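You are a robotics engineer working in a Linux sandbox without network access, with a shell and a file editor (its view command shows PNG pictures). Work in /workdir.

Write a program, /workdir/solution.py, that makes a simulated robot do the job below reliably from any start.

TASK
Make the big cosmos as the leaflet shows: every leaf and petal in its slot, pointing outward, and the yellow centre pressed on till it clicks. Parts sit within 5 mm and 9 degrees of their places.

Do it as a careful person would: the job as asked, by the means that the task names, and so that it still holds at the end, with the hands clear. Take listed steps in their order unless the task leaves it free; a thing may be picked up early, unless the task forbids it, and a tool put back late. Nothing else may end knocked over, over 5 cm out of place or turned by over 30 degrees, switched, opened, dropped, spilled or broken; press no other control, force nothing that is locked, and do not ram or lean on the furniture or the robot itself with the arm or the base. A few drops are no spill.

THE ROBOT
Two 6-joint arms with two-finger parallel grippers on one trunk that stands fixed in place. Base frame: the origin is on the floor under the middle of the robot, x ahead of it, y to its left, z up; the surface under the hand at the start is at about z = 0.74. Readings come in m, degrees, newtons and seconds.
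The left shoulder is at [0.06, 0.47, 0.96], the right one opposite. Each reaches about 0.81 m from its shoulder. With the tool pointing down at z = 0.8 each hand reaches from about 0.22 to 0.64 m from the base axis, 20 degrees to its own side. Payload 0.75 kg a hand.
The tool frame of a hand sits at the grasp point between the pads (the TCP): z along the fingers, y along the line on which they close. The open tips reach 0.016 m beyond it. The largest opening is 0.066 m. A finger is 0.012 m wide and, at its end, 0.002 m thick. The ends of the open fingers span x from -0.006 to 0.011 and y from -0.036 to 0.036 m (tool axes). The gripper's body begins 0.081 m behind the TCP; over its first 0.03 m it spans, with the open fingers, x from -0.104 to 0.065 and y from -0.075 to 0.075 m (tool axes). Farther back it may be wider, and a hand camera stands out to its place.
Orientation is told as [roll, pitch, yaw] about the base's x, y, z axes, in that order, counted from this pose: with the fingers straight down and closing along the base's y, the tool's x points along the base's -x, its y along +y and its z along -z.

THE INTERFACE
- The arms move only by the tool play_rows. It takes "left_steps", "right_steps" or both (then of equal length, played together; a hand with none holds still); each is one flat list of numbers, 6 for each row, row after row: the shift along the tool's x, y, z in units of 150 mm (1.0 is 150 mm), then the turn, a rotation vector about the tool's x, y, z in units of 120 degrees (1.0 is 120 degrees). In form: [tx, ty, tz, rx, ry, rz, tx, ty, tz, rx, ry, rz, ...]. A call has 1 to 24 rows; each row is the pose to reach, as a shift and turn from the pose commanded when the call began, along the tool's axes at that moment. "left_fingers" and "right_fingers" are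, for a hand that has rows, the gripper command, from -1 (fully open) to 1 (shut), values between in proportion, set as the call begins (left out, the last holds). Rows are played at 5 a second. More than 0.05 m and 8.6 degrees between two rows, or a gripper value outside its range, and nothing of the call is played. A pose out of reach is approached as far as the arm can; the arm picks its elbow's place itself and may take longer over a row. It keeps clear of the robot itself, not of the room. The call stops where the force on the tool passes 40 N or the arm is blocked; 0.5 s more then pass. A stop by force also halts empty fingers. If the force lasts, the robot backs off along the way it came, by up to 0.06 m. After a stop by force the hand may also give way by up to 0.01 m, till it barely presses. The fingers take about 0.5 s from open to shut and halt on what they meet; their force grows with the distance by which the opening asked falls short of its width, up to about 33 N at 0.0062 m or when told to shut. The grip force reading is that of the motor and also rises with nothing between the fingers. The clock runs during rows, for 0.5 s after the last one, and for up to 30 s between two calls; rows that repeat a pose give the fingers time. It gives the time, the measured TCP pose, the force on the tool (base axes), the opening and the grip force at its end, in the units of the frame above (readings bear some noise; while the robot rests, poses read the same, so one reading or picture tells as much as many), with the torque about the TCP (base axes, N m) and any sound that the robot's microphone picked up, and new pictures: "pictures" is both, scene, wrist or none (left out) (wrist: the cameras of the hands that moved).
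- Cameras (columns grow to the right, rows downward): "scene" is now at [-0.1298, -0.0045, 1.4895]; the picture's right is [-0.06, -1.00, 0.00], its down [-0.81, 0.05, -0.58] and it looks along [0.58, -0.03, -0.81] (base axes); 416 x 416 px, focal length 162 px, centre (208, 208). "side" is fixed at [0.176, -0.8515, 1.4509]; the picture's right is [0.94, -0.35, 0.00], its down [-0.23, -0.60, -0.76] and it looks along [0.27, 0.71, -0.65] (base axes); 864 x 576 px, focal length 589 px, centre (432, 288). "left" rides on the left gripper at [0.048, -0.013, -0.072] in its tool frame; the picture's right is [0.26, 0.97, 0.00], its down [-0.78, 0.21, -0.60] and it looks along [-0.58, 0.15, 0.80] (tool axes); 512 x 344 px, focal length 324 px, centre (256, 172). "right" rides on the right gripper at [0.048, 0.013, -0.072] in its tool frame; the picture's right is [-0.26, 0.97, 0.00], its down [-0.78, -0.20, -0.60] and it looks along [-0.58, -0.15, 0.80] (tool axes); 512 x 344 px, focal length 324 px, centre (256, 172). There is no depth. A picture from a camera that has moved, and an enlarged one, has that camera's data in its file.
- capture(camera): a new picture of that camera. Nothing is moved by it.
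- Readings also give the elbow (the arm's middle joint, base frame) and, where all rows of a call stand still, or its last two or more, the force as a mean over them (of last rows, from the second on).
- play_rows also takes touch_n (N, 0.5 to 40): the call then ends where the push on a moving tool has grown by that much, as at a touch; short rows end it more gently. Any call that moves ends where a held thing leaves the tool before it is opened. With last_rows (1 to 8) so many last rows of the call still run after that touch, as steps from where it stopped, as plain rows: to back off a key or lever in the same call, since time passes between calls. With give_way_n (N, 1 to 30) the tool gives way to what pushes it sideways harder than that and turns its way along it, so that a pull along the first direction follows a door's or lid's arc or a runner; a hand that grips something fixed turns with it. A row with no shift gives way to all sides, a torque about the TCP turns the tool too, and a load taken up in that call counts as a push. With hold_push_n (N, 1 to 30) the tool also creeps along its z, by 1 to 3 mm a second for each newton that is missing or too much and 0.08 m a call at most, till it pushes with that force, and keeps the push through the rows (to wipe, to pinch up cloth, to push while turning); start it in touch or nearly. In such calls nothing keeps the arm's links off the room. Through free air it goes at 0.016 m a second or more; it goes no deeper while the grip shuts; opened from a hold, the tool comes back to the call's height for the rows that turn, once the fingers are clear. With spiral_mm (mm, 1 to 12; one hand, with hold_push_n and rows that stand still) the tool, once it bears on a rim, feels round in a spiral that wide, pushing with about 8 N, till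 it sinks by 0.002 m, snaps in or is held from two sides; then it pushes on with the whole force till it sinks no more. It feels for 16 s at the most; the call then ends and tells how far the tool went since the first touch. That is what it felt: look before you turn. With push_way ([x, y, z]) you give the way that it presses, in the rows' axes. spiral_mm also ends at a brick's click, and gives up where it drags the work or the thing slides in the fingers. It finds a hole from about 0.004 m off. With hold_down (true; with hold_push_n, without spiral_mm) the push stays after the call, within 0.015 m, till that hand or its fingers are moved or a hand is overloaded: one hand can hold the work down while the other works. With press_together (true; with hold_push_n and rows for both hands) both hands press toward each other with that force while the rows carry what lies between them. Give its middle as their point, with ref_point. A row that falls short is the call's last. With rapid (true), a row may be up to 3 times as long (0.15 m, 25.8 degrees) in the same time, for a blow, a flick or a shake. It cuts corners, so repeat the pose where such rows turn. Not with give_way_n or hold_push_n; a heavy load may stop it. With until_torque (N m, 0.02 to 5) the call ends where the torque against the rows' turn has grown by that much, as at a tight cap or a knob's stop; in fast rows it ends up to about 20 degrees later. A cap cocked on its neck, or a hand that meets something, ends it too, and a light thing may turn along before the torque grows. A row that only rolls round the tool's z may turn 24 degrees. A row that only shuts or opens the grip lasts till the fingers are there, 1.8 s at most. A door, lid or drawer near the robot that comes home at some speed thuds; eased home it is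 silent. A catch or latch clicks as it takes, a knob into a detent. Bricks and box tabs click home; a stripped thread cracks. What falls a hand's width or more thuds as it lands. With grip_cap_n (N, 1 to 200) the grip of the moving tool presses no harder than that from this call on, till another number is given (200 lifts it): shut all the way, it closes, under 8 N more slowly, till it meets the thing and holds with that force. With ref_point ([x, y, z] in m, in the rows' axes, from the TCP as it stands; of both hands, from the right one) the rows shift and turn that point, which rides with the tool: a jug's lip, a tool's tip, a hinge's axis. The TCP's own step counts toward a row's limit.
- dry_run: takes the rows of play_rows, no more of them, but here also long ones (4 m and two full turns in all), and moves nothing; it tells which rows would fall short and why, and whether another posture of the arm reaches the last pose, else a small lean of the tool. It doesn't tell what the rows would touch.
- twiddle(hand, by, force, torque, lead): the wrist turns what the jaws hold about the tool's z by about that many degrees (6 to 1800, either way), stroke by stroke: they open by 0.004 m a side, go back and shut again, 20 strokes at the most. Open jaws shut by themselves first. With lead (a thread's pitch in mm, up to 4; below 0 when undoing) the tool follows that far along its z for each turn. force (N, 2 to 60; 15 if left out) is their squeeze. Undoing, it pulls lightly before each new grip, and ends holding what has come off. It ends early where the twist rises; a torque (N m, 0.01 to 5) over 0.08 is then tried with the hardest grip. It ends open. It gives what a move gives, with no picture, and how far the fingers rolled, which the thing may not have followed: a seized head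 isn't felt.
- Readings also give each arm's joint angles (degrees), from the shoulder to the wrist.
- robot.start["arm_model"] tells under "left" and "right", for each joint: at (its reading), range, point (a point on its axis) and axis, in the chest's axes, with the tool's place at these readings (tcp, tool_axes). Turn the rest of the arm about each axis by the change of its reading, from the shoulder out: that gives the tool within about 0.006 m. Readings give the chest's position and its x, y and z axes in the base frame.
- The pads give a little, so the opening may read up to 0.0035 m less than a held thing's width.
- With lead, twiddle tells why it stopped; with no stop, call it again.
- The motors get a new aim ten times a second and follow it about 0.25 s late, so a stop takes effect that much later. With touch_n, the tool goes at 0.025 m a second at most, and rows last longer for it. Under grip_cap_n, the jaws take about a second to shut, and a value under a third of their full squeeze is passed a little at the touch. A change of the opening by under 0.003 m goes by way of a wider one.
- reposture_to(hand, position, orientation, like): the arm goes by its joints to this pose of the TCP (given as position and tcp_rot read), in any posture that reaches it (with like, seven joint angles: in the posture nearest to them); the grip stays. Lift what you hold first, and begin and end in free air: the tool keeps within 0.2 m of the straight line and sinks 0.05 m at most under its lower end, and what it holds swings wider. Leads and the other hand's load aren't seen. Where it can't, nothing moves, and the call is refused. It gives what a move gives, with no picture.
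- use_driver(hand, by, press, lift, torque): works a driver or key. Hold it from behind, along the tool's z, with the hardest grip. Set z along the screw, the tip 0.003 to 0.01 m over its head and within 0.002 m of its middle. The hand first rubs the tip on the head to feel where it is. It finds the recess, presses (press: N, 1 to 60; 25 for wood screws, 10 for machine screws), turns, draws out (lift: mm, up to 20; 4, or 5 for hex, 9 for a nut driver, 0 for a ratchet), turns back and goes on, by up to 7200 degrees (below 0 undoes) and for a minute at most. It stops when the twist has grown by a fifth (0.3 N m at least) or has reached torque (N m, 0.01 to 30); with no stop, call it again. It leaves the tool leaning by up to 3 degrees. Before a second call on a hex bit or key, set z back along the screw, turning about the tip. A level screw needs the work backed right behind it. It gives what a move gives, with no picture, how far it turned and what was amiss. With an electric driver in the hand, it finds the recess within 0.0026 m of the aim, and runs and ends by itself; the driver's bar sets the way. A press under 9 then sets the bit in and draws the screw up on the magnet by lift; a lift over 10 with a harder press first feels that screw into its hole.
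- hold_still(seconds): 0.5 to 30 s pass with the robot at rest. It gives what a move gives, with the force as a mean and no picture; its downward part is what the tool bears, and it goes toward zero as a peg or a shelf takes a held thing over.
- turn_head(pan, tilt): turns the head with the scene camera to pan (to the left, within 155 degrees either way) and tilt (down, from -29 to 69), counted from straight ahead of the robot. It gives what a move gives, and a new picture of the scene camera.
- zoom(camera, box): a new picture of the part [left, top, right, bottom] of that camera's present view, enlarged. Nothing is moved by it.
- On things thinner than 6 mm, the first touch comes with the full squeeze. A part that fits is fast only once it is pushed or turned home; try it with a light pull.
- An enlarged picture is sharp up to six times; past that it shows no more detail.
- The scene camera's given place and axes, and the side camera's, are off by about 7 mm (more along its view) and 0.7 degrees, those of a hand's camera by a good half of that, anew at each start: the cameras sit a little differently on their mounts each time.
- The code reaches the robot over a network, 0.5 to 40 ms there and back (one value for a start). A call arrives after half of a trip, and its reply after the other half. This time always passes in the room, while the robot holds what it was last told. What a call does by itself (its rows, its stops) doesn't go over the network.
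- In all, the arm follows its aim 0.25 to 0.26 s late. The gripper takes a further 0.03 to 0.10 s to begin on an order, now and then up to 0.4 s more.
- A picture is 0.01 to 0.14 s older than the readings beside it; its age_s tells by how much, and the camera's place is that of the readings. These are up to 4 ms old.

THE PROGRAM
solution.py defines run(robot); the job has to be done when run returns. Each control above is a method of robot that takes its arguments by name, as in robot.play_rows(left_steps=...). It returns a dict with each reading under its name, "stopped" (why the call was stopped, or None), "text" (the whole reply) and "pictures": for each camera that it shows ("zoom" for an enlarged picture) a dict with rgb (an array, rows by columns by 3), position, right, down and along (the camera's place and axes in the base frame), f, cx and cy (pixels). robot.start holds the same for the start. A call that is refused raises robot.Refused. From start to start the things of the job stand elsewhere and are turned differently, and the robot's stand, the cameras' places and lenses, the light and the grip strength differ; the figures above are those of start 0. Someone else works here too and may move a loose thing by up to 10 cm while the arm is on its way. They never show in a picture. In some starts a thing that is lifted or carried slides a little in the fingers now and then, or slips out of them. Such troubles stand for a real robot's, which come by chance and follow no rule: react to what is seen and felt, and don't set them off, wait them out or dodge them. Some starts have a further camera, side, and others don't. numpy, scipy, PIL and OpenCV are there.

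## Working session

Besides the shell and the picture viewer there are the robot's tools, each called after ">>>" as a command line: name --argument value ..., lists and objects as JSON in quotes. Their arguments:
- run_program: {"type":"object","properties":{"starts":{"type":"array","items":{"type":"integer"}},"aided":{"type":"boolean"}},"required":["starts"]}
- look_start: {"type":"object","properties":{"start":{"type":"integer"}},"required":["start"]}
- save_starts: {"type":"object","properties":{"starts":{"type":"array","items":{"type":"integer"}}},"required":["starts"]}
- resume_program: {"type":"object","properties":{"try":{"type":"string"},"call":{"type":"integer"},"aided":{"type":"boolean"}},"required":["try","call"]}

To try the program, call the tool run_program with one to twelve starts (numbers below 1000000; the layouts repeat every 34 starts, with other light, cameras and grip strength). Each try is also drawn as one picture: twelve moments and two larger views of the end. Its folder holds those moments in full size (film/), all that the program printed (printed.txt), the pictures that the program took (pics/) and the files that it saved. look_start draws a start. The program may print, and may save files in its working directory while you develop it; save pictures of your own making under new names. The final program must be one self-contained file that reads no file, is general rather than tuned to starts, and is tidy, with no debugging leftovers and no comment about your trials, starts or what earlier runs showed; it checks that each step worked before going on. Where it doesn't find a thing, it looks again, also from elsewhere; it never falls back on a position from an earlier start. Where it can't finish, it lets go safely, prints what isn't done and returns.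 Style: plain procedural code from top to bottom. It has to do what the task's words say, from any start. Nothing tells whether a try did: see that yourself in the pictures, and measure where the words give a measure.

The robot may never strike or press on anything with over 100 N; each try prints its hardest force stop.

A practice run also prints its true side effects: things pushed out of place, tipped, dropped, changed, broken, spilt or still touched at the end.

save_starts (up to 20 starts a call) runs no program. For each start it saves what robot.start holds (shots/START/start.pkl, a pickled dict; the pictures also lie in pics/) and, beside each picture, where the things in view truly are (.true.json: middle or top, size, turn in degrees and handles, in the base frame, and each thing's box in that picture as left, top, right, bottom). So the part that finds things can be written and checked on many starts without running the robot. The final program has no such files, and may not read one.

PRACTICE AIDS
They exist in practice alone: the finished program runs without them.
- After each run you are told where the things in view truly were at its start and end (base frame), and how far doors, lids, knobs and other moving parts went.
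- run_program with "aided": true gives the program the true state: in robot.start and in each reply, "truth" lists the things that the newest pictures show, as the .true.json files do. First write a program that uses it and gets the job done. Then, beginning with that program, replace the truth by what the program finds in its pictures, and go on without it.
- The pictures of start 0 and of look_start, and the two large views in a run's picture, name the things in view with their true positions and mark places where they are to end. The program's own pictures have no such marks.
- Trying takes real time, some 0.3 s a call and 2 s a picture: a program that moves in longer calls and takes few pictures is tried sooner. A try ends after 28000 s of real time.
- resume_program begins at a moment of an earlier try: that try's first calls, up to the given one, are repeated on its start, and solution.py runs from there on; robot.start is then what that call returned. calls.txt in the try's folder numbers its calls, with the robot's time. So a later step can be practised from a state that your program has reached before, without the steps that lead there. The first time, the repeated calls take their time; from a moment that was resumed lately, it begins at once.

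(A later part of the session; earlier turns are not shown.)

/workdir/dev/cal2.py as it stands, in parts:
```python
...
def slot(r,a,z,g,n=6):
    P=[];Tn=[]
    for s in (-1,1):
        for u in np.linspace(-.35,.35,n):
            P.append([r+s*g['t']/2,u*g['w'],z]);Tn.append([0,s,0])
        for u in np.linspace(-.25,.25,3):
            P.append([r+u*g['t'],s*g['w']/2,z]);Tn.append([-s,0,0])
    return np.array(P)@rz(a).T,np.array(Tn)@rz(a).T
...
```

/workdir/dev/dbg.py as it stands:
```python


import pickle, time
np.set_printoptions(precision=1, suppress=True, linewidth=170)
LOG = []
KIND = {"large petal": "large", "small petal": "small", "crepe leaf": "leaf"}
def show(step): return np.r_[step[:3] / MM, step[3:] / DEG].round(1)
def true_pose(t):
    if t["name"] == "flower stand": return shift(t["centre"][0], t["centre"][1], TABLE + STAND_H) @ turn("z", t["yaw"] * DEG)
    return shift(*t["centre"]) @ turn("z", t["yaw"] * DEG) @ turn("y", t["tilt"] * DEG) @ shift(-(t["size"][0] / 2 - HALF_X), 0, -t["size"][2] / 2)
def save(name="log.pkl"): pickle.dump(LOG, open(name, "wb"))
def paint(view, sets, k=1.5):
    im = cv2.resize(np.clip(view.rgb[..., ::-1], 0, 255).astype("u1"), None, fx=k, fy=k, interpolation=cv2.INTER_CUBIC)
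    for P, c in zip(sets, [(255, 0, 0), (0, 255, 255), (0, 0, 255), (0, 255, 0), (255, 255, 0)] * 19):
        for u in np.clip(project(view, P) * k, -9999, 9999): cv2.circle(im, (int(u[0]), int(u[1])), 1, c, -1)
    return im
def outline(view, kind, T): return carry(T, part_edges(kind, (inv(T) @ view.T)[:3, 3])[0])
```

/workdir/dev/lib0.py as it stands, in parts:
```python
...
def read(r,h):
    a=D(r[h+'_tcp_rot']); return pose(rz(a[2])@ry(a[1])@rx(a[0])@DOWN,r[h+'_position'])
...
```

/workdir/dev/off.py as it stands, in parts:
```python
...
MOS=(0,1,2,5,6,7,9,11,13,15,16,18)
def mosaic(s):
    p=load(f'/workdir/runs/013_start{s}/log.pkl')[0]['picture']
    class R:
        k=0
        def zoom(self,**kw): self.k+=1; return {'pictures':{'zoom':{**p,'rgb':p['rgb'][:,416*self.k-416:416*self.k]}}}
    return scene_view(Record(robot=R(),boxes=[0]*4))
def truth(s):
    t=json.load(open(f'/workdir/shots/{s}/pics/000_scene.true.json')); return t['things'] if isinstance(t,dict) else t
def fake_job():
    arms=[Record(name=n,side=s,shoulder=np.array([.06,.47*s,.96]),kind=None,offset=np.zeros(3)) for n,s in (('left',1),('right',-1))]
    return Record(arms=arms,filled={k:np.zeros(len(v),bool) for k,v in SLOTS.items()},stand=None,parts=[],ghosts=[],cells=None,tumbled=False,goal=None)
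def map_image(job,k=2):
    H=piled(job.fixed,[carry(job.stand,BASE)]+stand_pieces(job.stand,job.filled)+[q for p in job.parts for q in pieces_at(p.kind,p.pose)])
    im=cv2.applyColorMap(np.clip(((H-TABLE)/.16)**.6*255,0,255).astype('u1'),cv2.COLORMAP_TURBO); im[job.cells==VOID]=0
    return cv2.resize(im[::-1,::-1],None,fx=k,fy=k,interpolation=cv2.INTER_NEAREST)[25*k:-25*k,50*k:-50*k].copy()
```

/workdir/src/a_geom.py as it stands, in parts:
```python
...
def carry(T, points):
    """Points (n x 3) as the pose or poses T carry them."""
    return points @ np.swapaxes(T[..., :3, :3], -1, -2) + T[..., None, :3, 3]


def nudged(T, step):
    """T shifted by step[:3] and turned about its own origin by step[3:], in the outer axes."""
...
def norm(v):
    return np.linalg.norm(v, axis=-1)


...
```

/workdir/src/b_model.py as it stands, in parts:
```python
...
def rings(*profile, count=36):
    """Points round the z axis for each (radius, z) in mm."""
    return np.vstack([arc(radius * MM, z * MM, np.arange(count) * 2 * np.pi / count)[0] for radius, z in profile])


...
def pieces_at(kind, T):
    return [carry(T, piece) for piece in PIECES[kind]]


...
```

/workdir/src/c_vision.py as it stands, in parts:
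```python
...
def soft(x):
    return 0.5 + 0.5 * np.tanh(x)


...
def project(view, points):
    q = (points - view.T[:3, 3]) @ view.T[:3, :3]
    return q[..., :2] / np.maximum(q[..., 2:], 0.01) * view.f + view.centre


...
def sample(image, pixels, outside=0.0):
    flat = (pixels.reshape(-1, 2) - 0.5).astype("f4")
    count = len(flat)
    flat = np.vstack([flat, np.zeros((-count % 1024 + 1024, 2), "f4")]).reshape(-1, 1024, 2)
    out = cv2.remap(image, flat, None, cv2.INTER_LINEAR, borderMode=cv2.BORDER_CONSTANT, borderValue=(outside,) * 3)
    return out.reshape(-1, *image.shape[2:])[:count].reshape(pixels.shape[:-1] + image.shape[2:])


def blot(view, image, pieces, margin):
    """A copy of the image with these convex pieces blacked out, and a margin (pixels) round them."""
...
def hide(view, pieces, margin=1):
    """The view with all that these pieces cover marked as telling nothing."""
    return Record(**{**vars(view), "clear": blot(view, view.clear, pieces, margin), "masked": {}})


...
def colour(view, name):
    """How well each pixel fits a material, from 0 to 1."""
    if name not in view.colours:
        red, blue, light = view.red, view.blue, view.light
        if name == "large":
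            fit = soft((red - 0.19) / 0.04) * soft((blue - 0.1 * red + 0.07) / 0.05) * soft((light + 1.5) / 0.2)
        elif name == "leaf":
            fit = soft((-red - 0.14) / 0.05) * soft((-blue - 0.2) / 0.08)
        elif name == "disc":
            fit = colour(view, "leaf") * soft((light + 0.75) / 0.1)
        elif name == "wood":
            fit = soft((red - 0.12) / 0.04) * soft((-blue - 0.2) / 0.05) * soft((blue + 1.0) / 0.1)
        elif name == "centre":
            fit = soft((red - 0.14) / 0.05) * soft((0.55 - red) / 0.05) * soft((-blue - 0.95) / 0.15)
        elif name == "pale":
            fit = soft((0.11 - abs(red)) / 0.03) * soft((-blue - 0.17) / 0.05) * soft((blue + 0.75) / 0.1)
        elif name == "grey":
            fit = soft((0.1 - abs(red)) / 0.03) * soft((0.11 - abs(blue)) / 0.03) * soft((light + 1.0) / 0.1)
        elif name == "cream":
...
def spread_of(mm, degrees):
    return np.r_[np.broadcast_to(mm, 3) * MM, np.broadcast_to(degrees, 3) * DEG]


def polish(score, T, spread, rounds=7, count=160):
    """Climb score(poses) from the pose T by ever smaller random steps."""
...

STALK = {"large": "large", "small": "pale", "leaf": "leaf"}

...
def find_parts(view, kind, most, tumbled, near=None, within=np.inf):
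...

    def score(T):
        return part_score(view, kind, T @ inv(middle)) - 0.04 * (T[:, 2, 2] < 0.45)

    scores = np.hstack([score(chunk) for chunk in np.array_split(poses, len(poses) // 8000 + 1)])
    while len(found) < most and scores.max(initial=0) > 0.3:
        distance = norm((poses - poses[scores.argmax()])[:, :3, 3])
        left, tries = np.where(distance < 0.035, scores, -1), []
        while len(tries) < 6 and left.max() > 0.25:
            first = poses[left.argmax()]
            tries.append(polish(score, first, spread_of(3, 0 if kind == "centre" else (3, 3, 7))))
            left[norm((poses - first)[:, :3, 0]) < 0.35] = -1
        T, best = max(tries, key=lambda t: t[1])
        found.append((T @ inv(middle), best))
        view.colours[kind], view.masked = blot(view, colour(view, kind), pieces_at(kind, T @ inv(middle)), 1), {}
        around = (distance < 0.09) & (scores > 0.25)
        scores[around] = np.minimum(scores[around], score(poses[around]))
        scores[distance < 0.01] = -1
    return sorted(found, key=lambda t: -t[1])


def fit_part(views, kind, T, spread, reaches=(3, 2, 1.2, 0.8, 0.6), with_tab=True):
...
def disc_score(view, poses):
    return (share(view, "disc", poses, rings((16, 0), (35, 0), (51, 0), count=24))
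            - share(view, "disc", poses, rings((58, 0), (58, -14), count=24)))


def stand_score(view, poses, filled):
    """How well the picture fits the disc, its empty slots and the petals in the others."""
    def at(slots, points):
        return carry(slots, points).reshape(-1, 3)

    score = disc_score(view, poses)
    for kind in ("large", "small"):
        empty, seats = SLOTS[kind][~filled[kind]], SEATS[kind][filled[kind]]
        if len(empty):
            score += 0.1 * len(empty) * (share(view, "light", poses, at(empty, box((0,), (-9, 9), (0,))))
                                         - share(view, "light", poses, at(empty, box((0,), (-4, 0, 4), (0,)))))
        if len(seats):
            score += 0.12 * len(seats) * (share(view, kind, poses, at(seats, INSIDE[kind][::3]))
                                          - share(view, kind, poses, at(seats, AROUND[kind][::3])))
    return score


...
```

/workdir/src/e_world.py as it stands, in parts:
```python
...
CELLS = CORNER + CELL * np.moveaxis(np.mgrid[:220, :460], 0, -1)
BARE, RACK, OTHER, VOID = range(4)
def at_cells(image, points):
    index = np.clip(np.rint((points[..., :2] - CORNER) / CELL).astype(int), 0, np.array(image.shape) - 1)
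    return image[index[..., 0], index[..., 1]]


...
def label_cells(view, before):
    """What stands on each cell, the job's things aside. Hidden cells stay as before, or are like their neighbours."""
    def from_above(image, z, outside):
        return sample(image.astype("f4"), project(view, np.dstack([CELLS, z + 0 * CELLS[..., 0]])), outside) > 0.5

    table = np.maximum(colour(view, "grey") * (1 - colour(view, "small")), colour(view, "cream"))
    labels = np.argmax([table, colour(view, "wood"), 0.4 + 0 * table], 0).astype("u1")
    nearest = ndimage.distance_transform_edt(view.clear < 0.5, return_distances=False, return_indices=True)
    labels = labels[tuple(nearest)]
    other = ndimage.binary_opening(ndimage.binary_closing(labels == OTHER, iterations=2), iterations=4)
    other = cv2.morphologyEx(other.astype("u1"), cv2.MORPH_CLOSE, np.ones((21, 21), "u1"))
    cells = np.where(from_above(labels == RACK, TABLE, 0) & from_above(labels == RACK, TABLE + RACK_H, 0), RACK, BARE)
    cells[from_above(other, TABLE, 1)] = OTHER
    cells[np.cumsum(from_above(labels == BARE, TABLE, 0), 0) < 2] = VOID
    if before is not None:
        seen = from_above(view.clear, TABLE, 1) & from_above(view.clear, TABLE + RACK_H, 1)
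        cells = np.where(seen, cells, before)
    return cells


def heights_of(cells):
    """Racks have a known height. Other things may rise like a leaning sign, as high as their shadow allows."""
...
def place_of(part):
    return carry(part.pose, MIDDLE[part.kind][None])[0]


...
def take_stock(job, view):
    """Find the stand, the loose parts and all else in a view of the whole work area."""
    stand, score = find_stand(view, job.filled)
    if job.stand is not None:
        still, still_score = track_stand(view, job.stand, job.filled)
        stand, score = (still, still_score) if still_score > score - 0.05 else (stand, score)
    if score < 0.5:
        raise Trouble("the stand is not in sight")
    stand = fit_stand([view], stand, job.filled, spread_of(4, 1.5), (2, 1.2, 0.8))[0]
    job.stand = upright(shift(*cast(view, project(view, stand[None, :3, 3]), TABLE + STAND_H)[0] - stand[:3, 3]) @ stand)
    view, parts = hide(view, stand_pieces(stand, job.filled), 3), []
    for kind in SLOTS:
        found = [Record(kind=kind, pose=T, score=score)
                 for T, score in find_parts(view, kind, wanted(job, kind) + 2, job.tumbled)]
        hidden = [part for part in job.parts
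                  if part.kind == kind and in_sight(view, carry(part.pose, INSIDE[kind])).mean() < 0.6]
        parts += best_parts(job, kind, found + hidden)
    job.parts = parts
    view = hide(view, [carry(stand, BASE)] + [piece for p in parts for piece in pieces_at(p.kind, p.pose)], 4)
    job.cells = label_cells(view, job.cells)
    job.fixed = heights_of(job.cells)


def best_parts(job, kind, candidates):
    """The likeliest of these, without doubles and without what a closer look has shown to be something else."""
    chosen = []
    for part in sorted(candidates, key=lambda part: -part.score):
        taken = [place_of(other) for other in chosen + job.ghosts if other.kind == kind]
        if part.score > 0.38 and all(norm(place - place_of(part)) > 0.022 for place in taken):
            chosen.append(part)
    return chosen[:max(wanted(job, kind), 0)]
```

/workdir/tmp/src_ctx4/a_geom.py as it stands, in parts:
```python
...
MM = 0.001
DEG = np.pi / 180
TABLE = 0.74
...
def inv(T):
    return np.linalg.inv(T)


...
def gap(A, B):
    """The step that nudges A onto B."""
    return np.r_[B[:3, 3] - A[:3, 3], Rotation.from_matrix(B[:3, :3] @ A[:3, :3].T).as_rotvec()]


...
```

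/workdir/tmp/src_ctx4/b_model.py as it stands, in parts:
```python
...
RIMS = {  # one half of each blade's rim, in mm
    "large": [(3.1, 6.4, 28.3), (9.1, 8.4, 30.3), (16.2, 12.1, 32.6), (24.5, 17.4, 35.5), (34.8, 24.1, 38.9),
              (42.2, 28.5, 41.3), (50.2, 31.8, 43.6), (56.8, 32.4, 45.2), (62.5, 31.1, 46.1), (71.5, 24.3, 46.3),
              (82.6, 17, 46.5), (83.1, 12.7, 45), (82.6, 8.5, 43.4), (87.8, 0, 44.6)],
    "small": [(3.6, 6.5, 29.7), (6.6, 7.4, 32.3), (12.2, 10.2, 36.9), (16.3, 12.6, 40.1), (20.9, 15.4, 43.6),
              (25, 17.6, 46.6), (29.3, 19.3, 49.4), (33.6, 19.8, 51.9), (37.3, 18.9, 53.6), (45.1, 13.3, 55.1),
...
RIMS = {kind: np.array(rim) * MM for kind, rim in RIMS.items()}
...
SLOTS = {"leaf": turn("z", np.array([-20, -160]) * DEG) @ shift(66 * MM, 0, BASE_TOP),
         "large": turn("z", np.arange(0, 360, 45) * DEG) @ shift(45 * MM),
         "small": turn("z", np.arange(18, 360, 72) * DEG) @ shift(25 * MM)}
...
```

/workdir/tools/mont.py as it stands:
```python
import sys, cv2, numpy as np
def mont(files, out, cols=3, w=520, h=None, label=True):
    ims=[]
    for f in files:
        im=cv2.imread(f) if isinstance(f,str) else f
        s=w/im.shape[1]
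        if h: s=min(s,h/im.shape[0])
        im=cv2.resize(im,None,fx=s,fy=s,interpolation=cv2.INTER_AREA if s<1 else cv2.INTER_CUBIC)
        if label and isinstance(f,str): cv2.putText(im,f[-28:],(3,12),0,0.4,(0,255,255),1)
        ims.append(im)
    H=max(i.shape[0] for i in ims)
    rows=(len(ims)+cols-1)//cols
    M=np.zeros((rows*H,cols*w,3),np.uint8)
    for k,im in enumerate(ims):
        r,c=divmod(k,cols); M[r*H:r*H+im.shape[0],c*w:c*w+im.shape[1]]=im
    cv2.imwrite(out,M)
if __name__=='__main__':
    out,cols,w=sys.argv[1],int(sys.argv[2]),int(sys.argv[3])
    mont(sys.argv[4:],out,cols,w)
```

View /workdir/tmp/b.png

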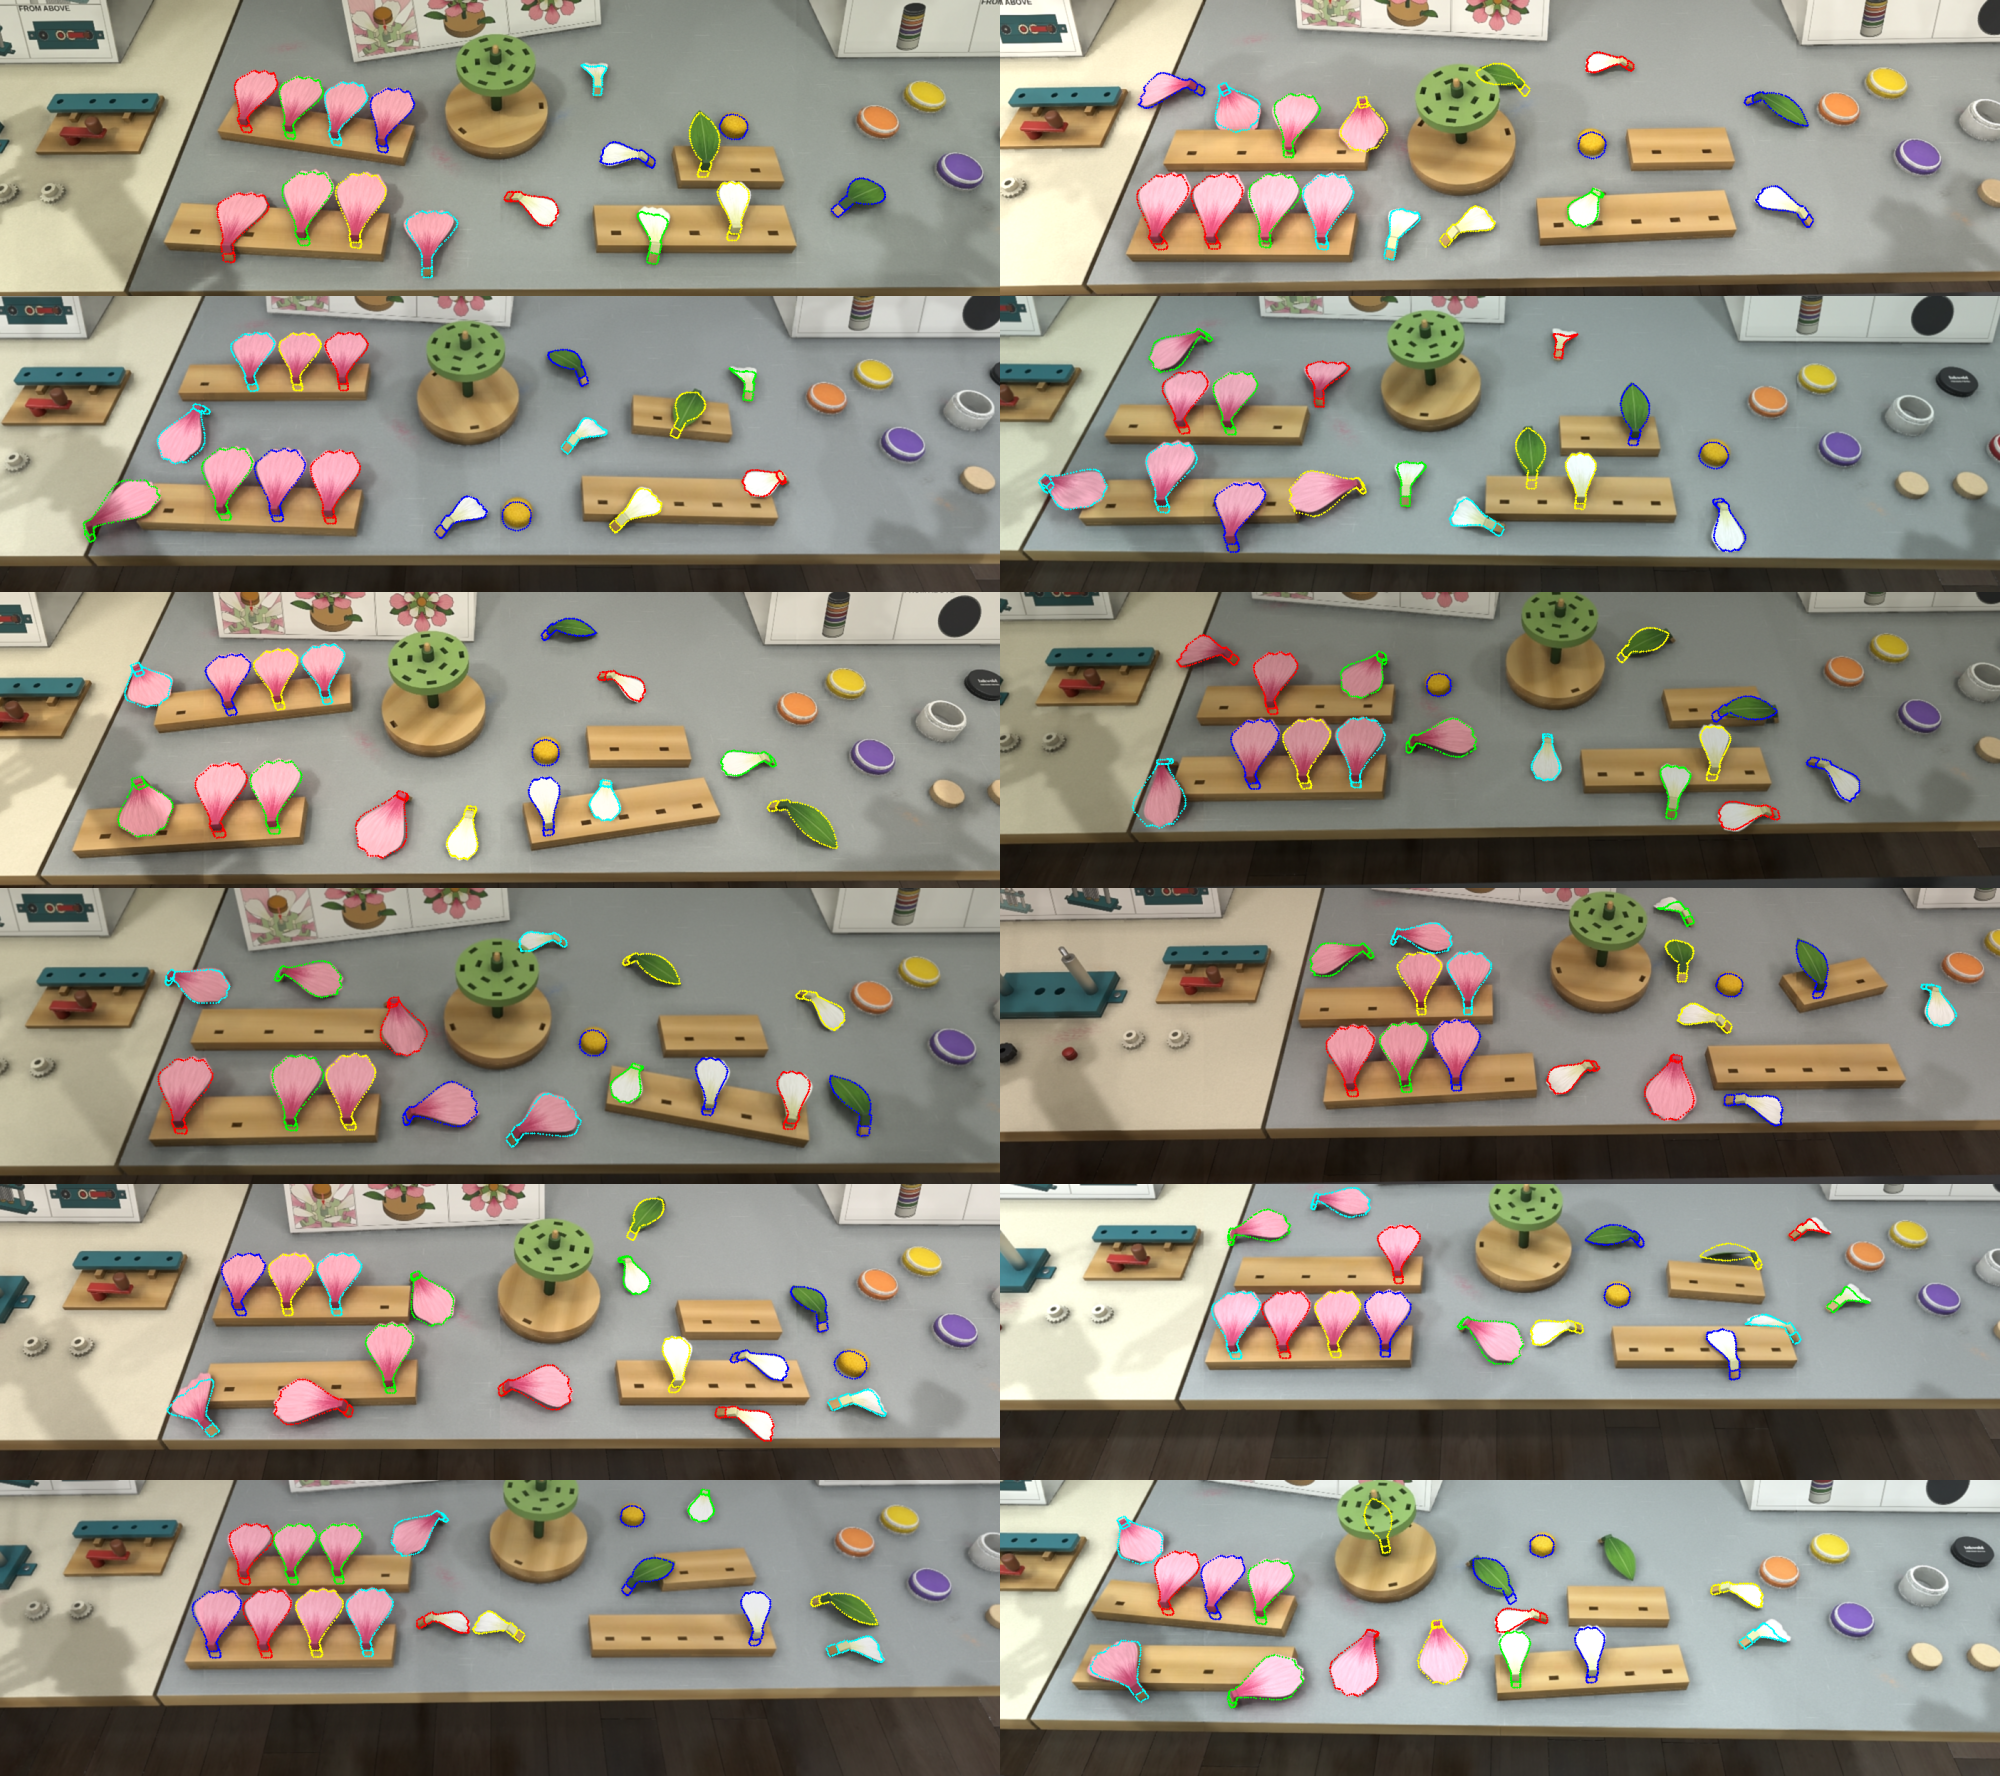

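View /workdir/tmp/a.png

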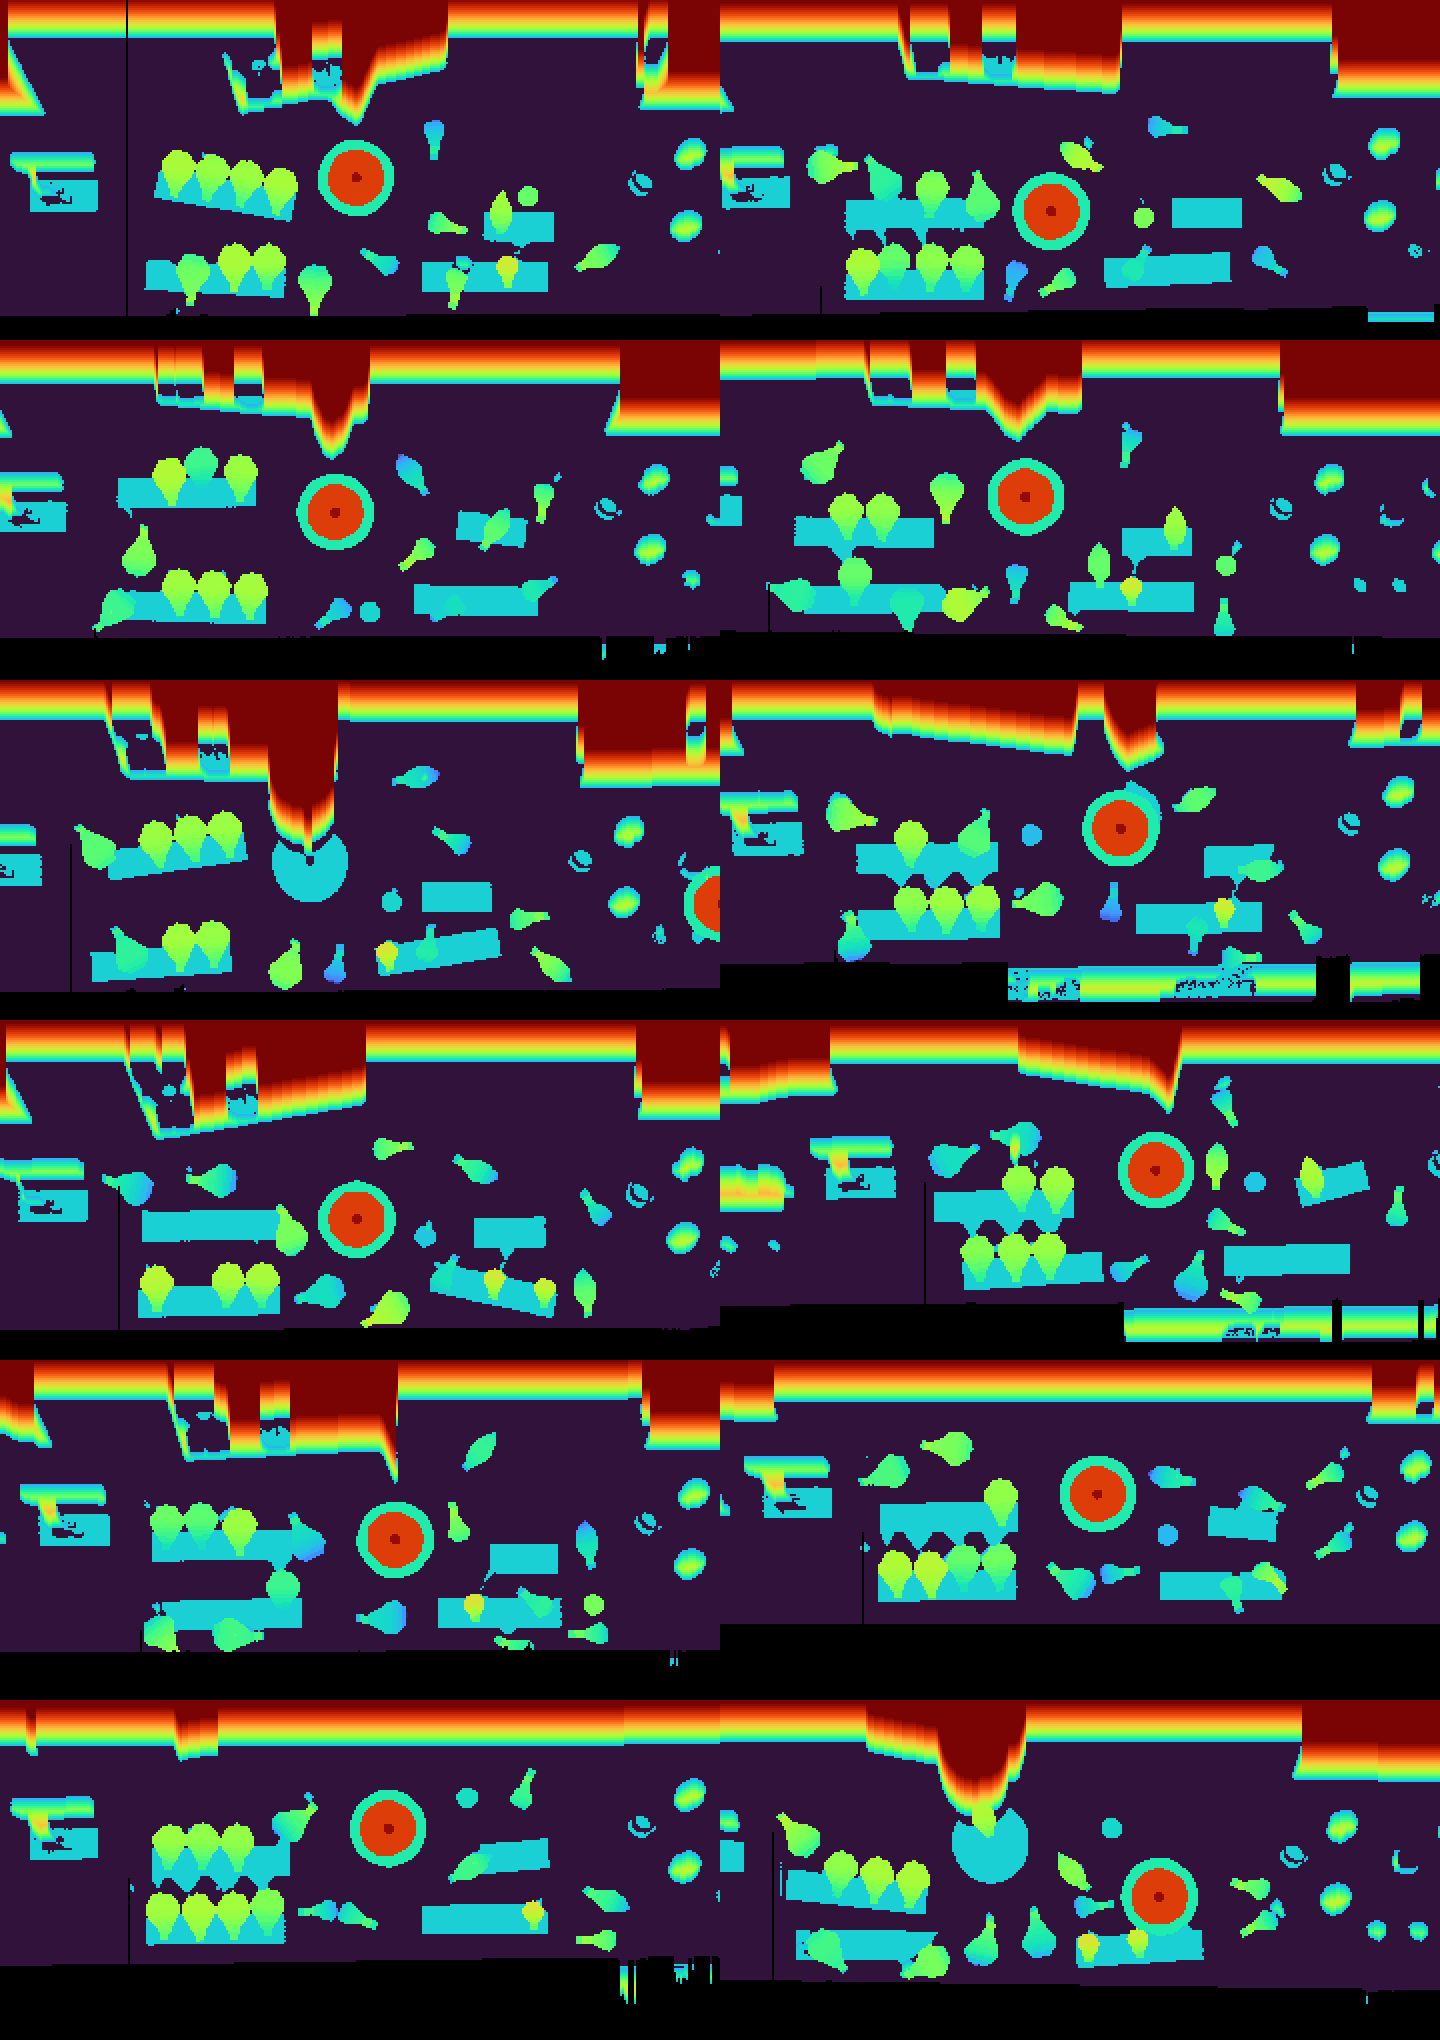

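```bash
cd /workdir; cat > tmp/m.py <<'E'
exec(open('/workdir/dev/off.py').read())
np.set_printoptions(precision=2)
ims=[]
for s in (0,6,7,18,15):
    v=mosaic(s); S=true_pose(truth(s)[0]); P=carry(S,rings((16,0),(35,0),count=12)); px=project(v,P)
    print(s,[np.median(sample(a,px)).round(2) for a in (v.red,v.blue,v.light)],disc_score(v,S[None]))
    u=project(v,S[:3,3]).astype(int); sl=(slice(0,200),slice(max(u[0]-90,0),u[0]+310))
    ims+= [np.clip(v.rgb[sl][...,::-1],0,255).astype('u1'),(np.dstack([colour(v,'disc'),colour(v,'leaf'),colour(v,'wood')])[sl]*255).astype('u1')]
mont(ims,'/workdir/tmp/a.png',2,700)
E
python tmp/m.py
```

```text
0 [np.float32(-0.19), np.float32(-0.51), np.float32(-0.24)] [0.29]
6 [np.float32(-0.17), np.float32(-0.5), np.float32(-0.13)] [0.32]
7 [np.float32(-0.18), np.float32(-0.52), np.float32(-0.2)] [0.29]
18 [np.float32(-0.17), np.float32(-0.5), np.float32(-0.22)] [0.25]
15 [np.float32(-0.16), np.float32(-0.47), np.float32(-0.16)] [0.2]
```

View /workdir/tmp/a.png

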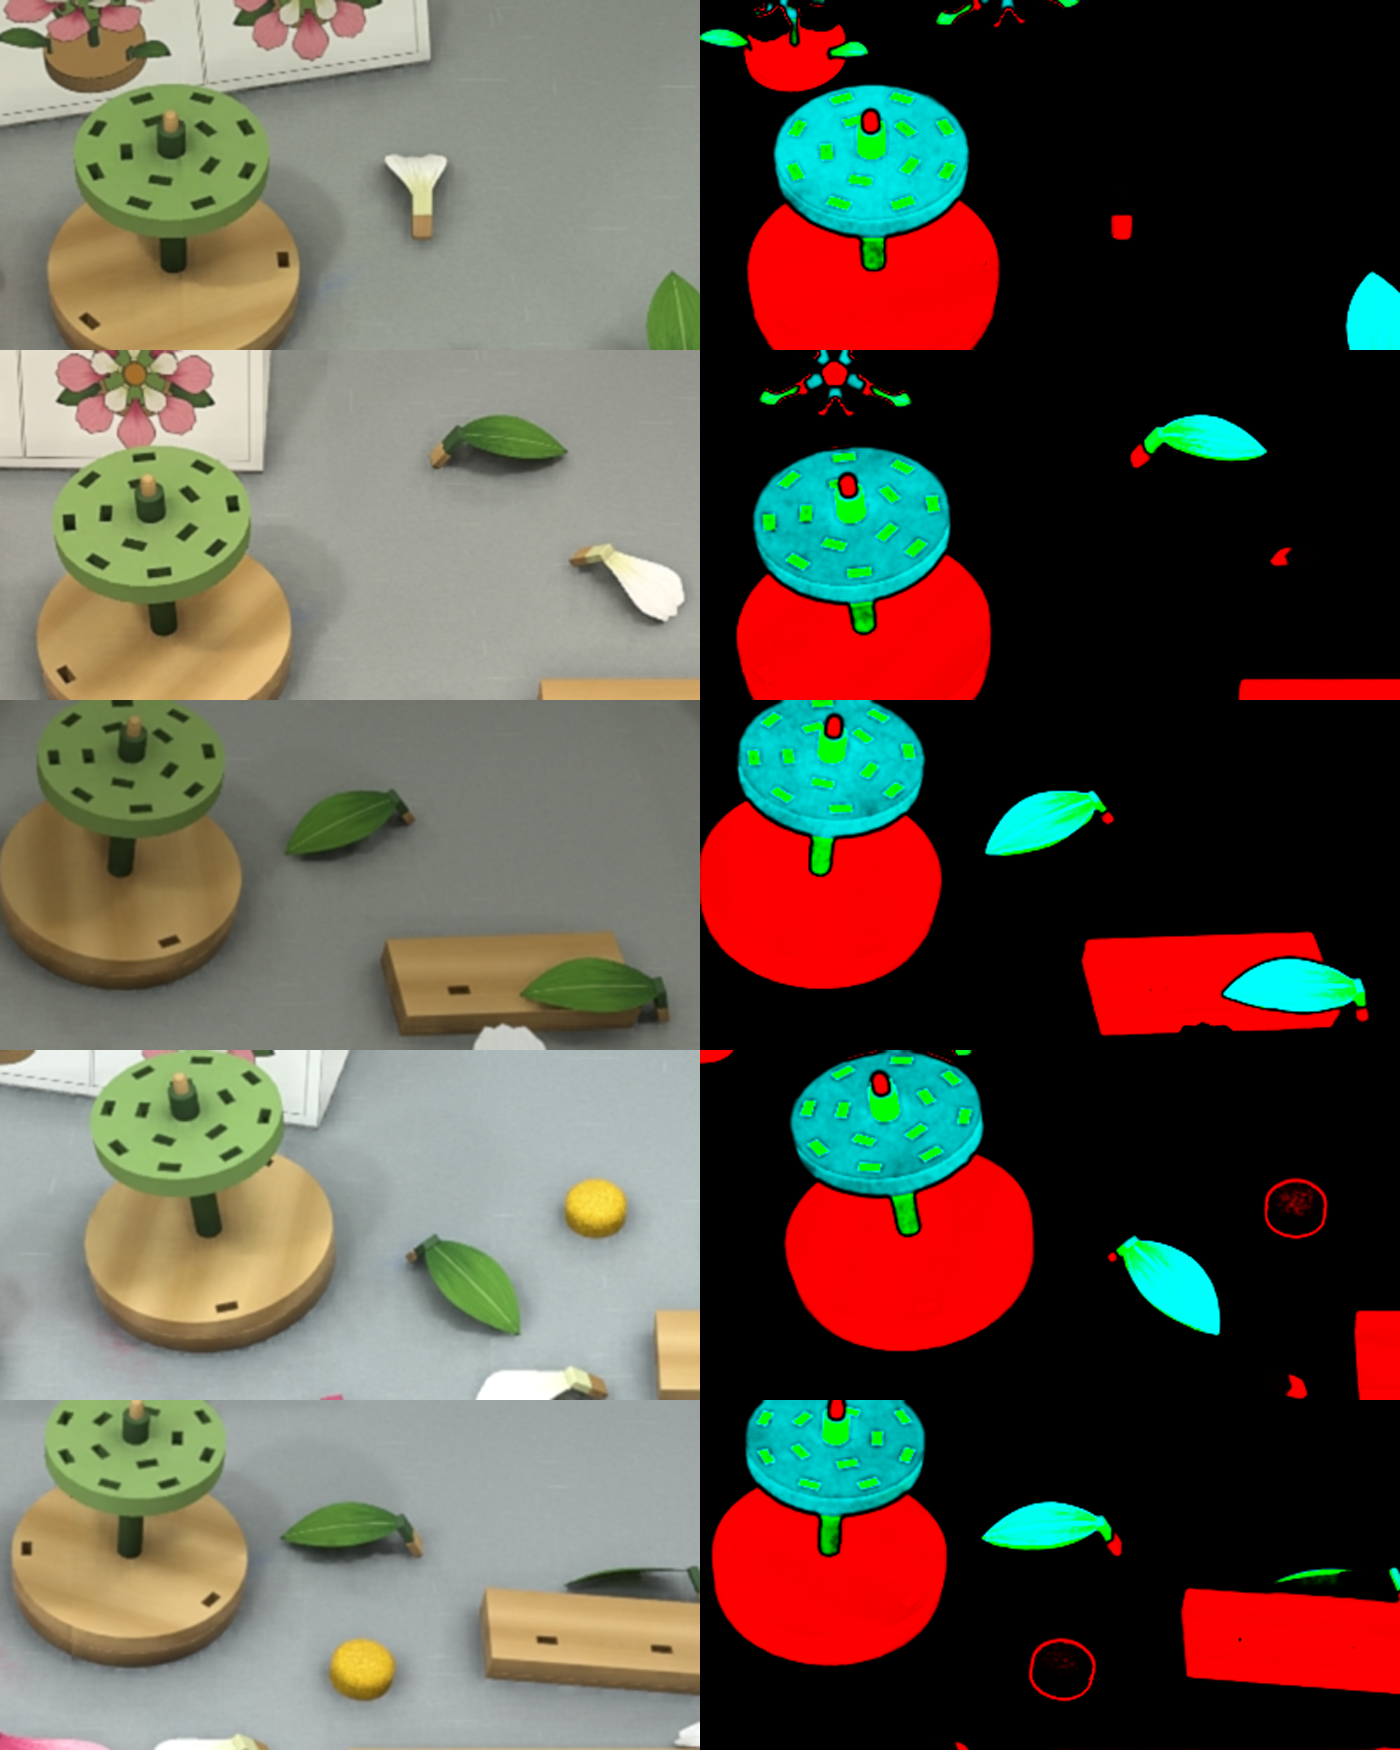

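```bash
cd /workdir; python - <<'E'
import re
p='src/c_vision.py'; s=open(p).read()
s=s.replace('''            fit = colour(view, "leaf") * soft((light + 0.75) / 0.1)
''','''            fit = soft((0.13 - abs(red + 0.2)) / 0.03) * soft((-blue - 0.25) / 0.06) * soft((light + 0.85) / 0.1)
        elif name == "stem":
            fit = colour(view, "leaf") * soft((-light - 0.75) / 0.15)
''')
s=s.replace('STALK = {"large": "large", "small": "pale", "leaf": "leaf"}','STALK = {"large": "large", "small": "pale", "leaf": "stem"}')
s=s.replace('''        while len(tries) < 6 and left.max() > 0.25:
            first = poses[left.argmax()]
            tries.append(polish(score, first, spread_of(3, 0 if kind == "centre" else (3, 3, 7))))
            left[norm((poses - first)[:, :3, 0]) < 0.35] = -1
        T, best = max(tries, key=lambda t: t[1])
        found.append((T @ inv(middle), best))
        view.colours[kind], view.masked = blot(view, colour(view, kind), pieces_at(kind, T @ inv(middle)), 1), {}
''','''        while len(tries) < 6 and left.max() > max(0.25, scores.max() - 0.3):
            first = poses[left.argmax()]
            T, fit = polish(score, first, spread_of((3, 3, 1), 0 if kind == "centre" else (3, 3, 7)))
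            T, met = fit_part([view], kind, T @ inv(middle), spread_of(2, 3), (2.5, 1.5, 0.8))
            tries.append((T, 0.7 * fit + 0.3 * met))
            left[norm((poses - first)[:, :3, 0]) < 0.4] = -1
        found.append(max(tries, key=lambda t: t[1]))
        view.colours[kind], view.masked = blot(view, colour(view, kind), pieces_at(kind, found[-1][0]), 2), {}
''')
s=s.replace('''    score = disc_score(view, poses)
    for kind in ("large", "small"):
        empty, seats = SLOTS[kind][~filled[kind]], SEATS[kind][filled[kind]]
        if len(empty):
            score += 0.1 * len(empty)''','''    score = disc_score(view, poses)
    for kind in RIMS:
        empty, seats = SLOTS[kind][~filled[kind]], SEATS[kind][filled[kind]]
        if len(empty):
            score += 0.1 * len(empty)''')
open(p,'w').write(s)
p='src/e_world.py'; s=open(p).read()
a=s.index('    table = np.maximum(colour(view, "grey")'); b=s.index('    if before is not None:')
s=s[:a]+'''    table = np.maximum(colour(view, "grey") * (1 - colour(view, "small")), colour(view, "cream"))
    labels = np.argmax([table, colour(view, "wood"), 0.4 + 0 * table], 0)
    nearest = ndimage.distance_transform_edt(view.clear < 0.5, (4, 1), return_distances=False, return_indices=True)
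    labels = labels[tuple(nearest)]
    other = from_above(ndimage.uniform_filter((labels == OTHER).astype("f4"), 11) > 0.55, TABLE, 1)
    other |= ndimage.binary_closing(other, np.ones((1, 25))) & (CELLS[..., 0] > 0.6)
    cells = np.where(from_above(labels == RACK, TABLE, 0) & from_above(labels == RACK, TABLE + RACK_H, 0), RACK, BARE)
    cells[other] = OTHER
    begun = np.cumsum(from_above((labels == BARE) & (view.light > -0.6), TABLE, 0), 0) > 1
    cells[np.arange(len(cells))[:, None] < ndimage.median_filter(begun.argmax(0), 75) - 1] = VOID
'''+s[b:]
s=s.replace('''    job.parts = parts
    view = hide(view, [carry(stand, BASE)] + [piece for p in parts for piece in pieces_at(p.kind, p.pose)], 4)
    job.cells = label_cells(view, job.cells)
    job.fixed = heights_of(job.cells)
''','''    view = hide(view, [carry(stand, BASE)] + [piece for p in parts for piece in pieces_at(p.kind, p.pose)], 4)
    job.parts, job.cells = parts, label_cells(view, job.cells)
    job.fixed = heights_of(job.cells)
    for part in parts:
        part.pose = settled(job, part.kind, part.pose, view.T[:3, 3])


def settled(job, kind, T, eye):
    """The pose T slid along the line of sight till the part rests on the table or a rack, or stands in a slot."""
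    ray = (T[:3, 3] - eye) / (T[2, 3] - eye[2])
    in_slot = nudged(T, ray * (TABLE + RACK_H - DEPTH - T[2, 3]))
    if kind != "centre" and T[2, 2] > np.cos(12 * DEG) and at_cells(job.cells, in_slot[:3, 3]) == RACK:
        return in_slot
    poses = nudged(T, np.outer(np.arange(-40, 41) * MM, ray))
    points = carry(poses, BODY[kind])
    floor = TABLE + RACK_H * at_cells(ndimage.binary_erosion(job.cells == RACK, iterations=2), points)
    return poses[((points[..., 2] - floor).min(1) > 0).argmax()]
''')
s=s.replace('part.score > 0.38','part.score > 0.33')
open(p,'w').write(s)
E
cat > dev/t_survey.py <<'E'
exec(open('/workdir/dev/off.py').read())
ims=[];jobs={}
for s in MOS:
    v=mosaic(s); job=fake_job(); t0=time.time(); take_stock(job,v); dt=time.time()-t0; jobs[s]=vars(job)
    T=truth(s); S=true_pose(T[0]); out=f"{s} {dt:.0f}s dS {show(gap(S,job.stand))[[0,1,5]]}"
    bad=[];ds=[]
    for t in T[1:]:
        k=KIND[t['name']]; P=true_pose(t); c=[p for p in job.parts if p.kind==k]
        p=min(c,key=lambda p:norm(place_of(p)[:2]-t['centre'][:2]),default=None)
        if p is None or norm(place_of(p)[:2]-t['centre'][:2])>.06: bad.append(f"MISS {k} {P[:2,3]/MM}"); continue
        g=gap(P,p.pose); ds.append(norm(g[3:])/DEG)
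        if norm(g[3:])>16*DEG or p.score<.55: bad.append(f"{k} t{t['tilt']} s{p.score:.2f} {show(g).round()[3:]}")
    print(out,'med',np.median(ds).round(1),[round(p.score,2) for p in job.parts if p.kind=='centre'],bad)
    ims.append((paint(v,[outline(v,p.kind,p.pose) for p in job.parts],1)[:,130:-130],map_image(job)))
pickle.dump(jobs,open('/workdir/tmp/jobs.pkl','wb'))
mont([m for a,m in ims],'/workdir/tmp/a.png',3,500); mont([a for a,m in ims],'/workdir/tmp/b.png',2,1000)
E
python dev/t_survey.py
```

```text
0 17s dS [ -26.4   -4.5 -148.4] med 1.2 [0.87] []
1 16s dS [ -6.4   0.4 115.5] med 2.3 [0.81] ['leaf t34 s0.76 [20. -7. 32.]']
2 14s dS [-16.6   3.3  -0.1] med 1.5 [0.77] []
5 15s dS [-10.8  -6.7  -0.8] med 2.3 [0.96] ['small t57 s0.78 [ -5. -19.  32.]']
6 17s dS [-15.9   9.7  47.5] med 1.6 [0.84] []
7 14s dS [  11.9   16.2 -106.1] med 3.4 [0.86] ['large t38 s0.75 [-26.  12.  -5.]']
9 15s dS [16.5  4.2  0.1] med 4.0 [0.85] ['large t38 s0.76 [-2. 15.  8.]']
11 11s dS [ 19.7 -11.8   0.5] med 1.6 [0.86] []
13 12s dS [-6.  15.6  0.2] med 3.0 [0.77] ['large t35 s0.78 [-12. -12.  17.]']
15 14s dS [-3.1 13.3 -0. ] med 2.4 [0.84] ['small t52 s0.85 [  5.  21. -32.]', 'MISS leaf [ 602.1 -426.2]']
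16 11s dS [ 8.9 -6.4  0.6] med 1.3 [0.86] ['small t50 s0.97 [-0. 12. 15.]']
18 13s dS [ -5.9 -24.  148.2] med 3.3 [0.71] []
```

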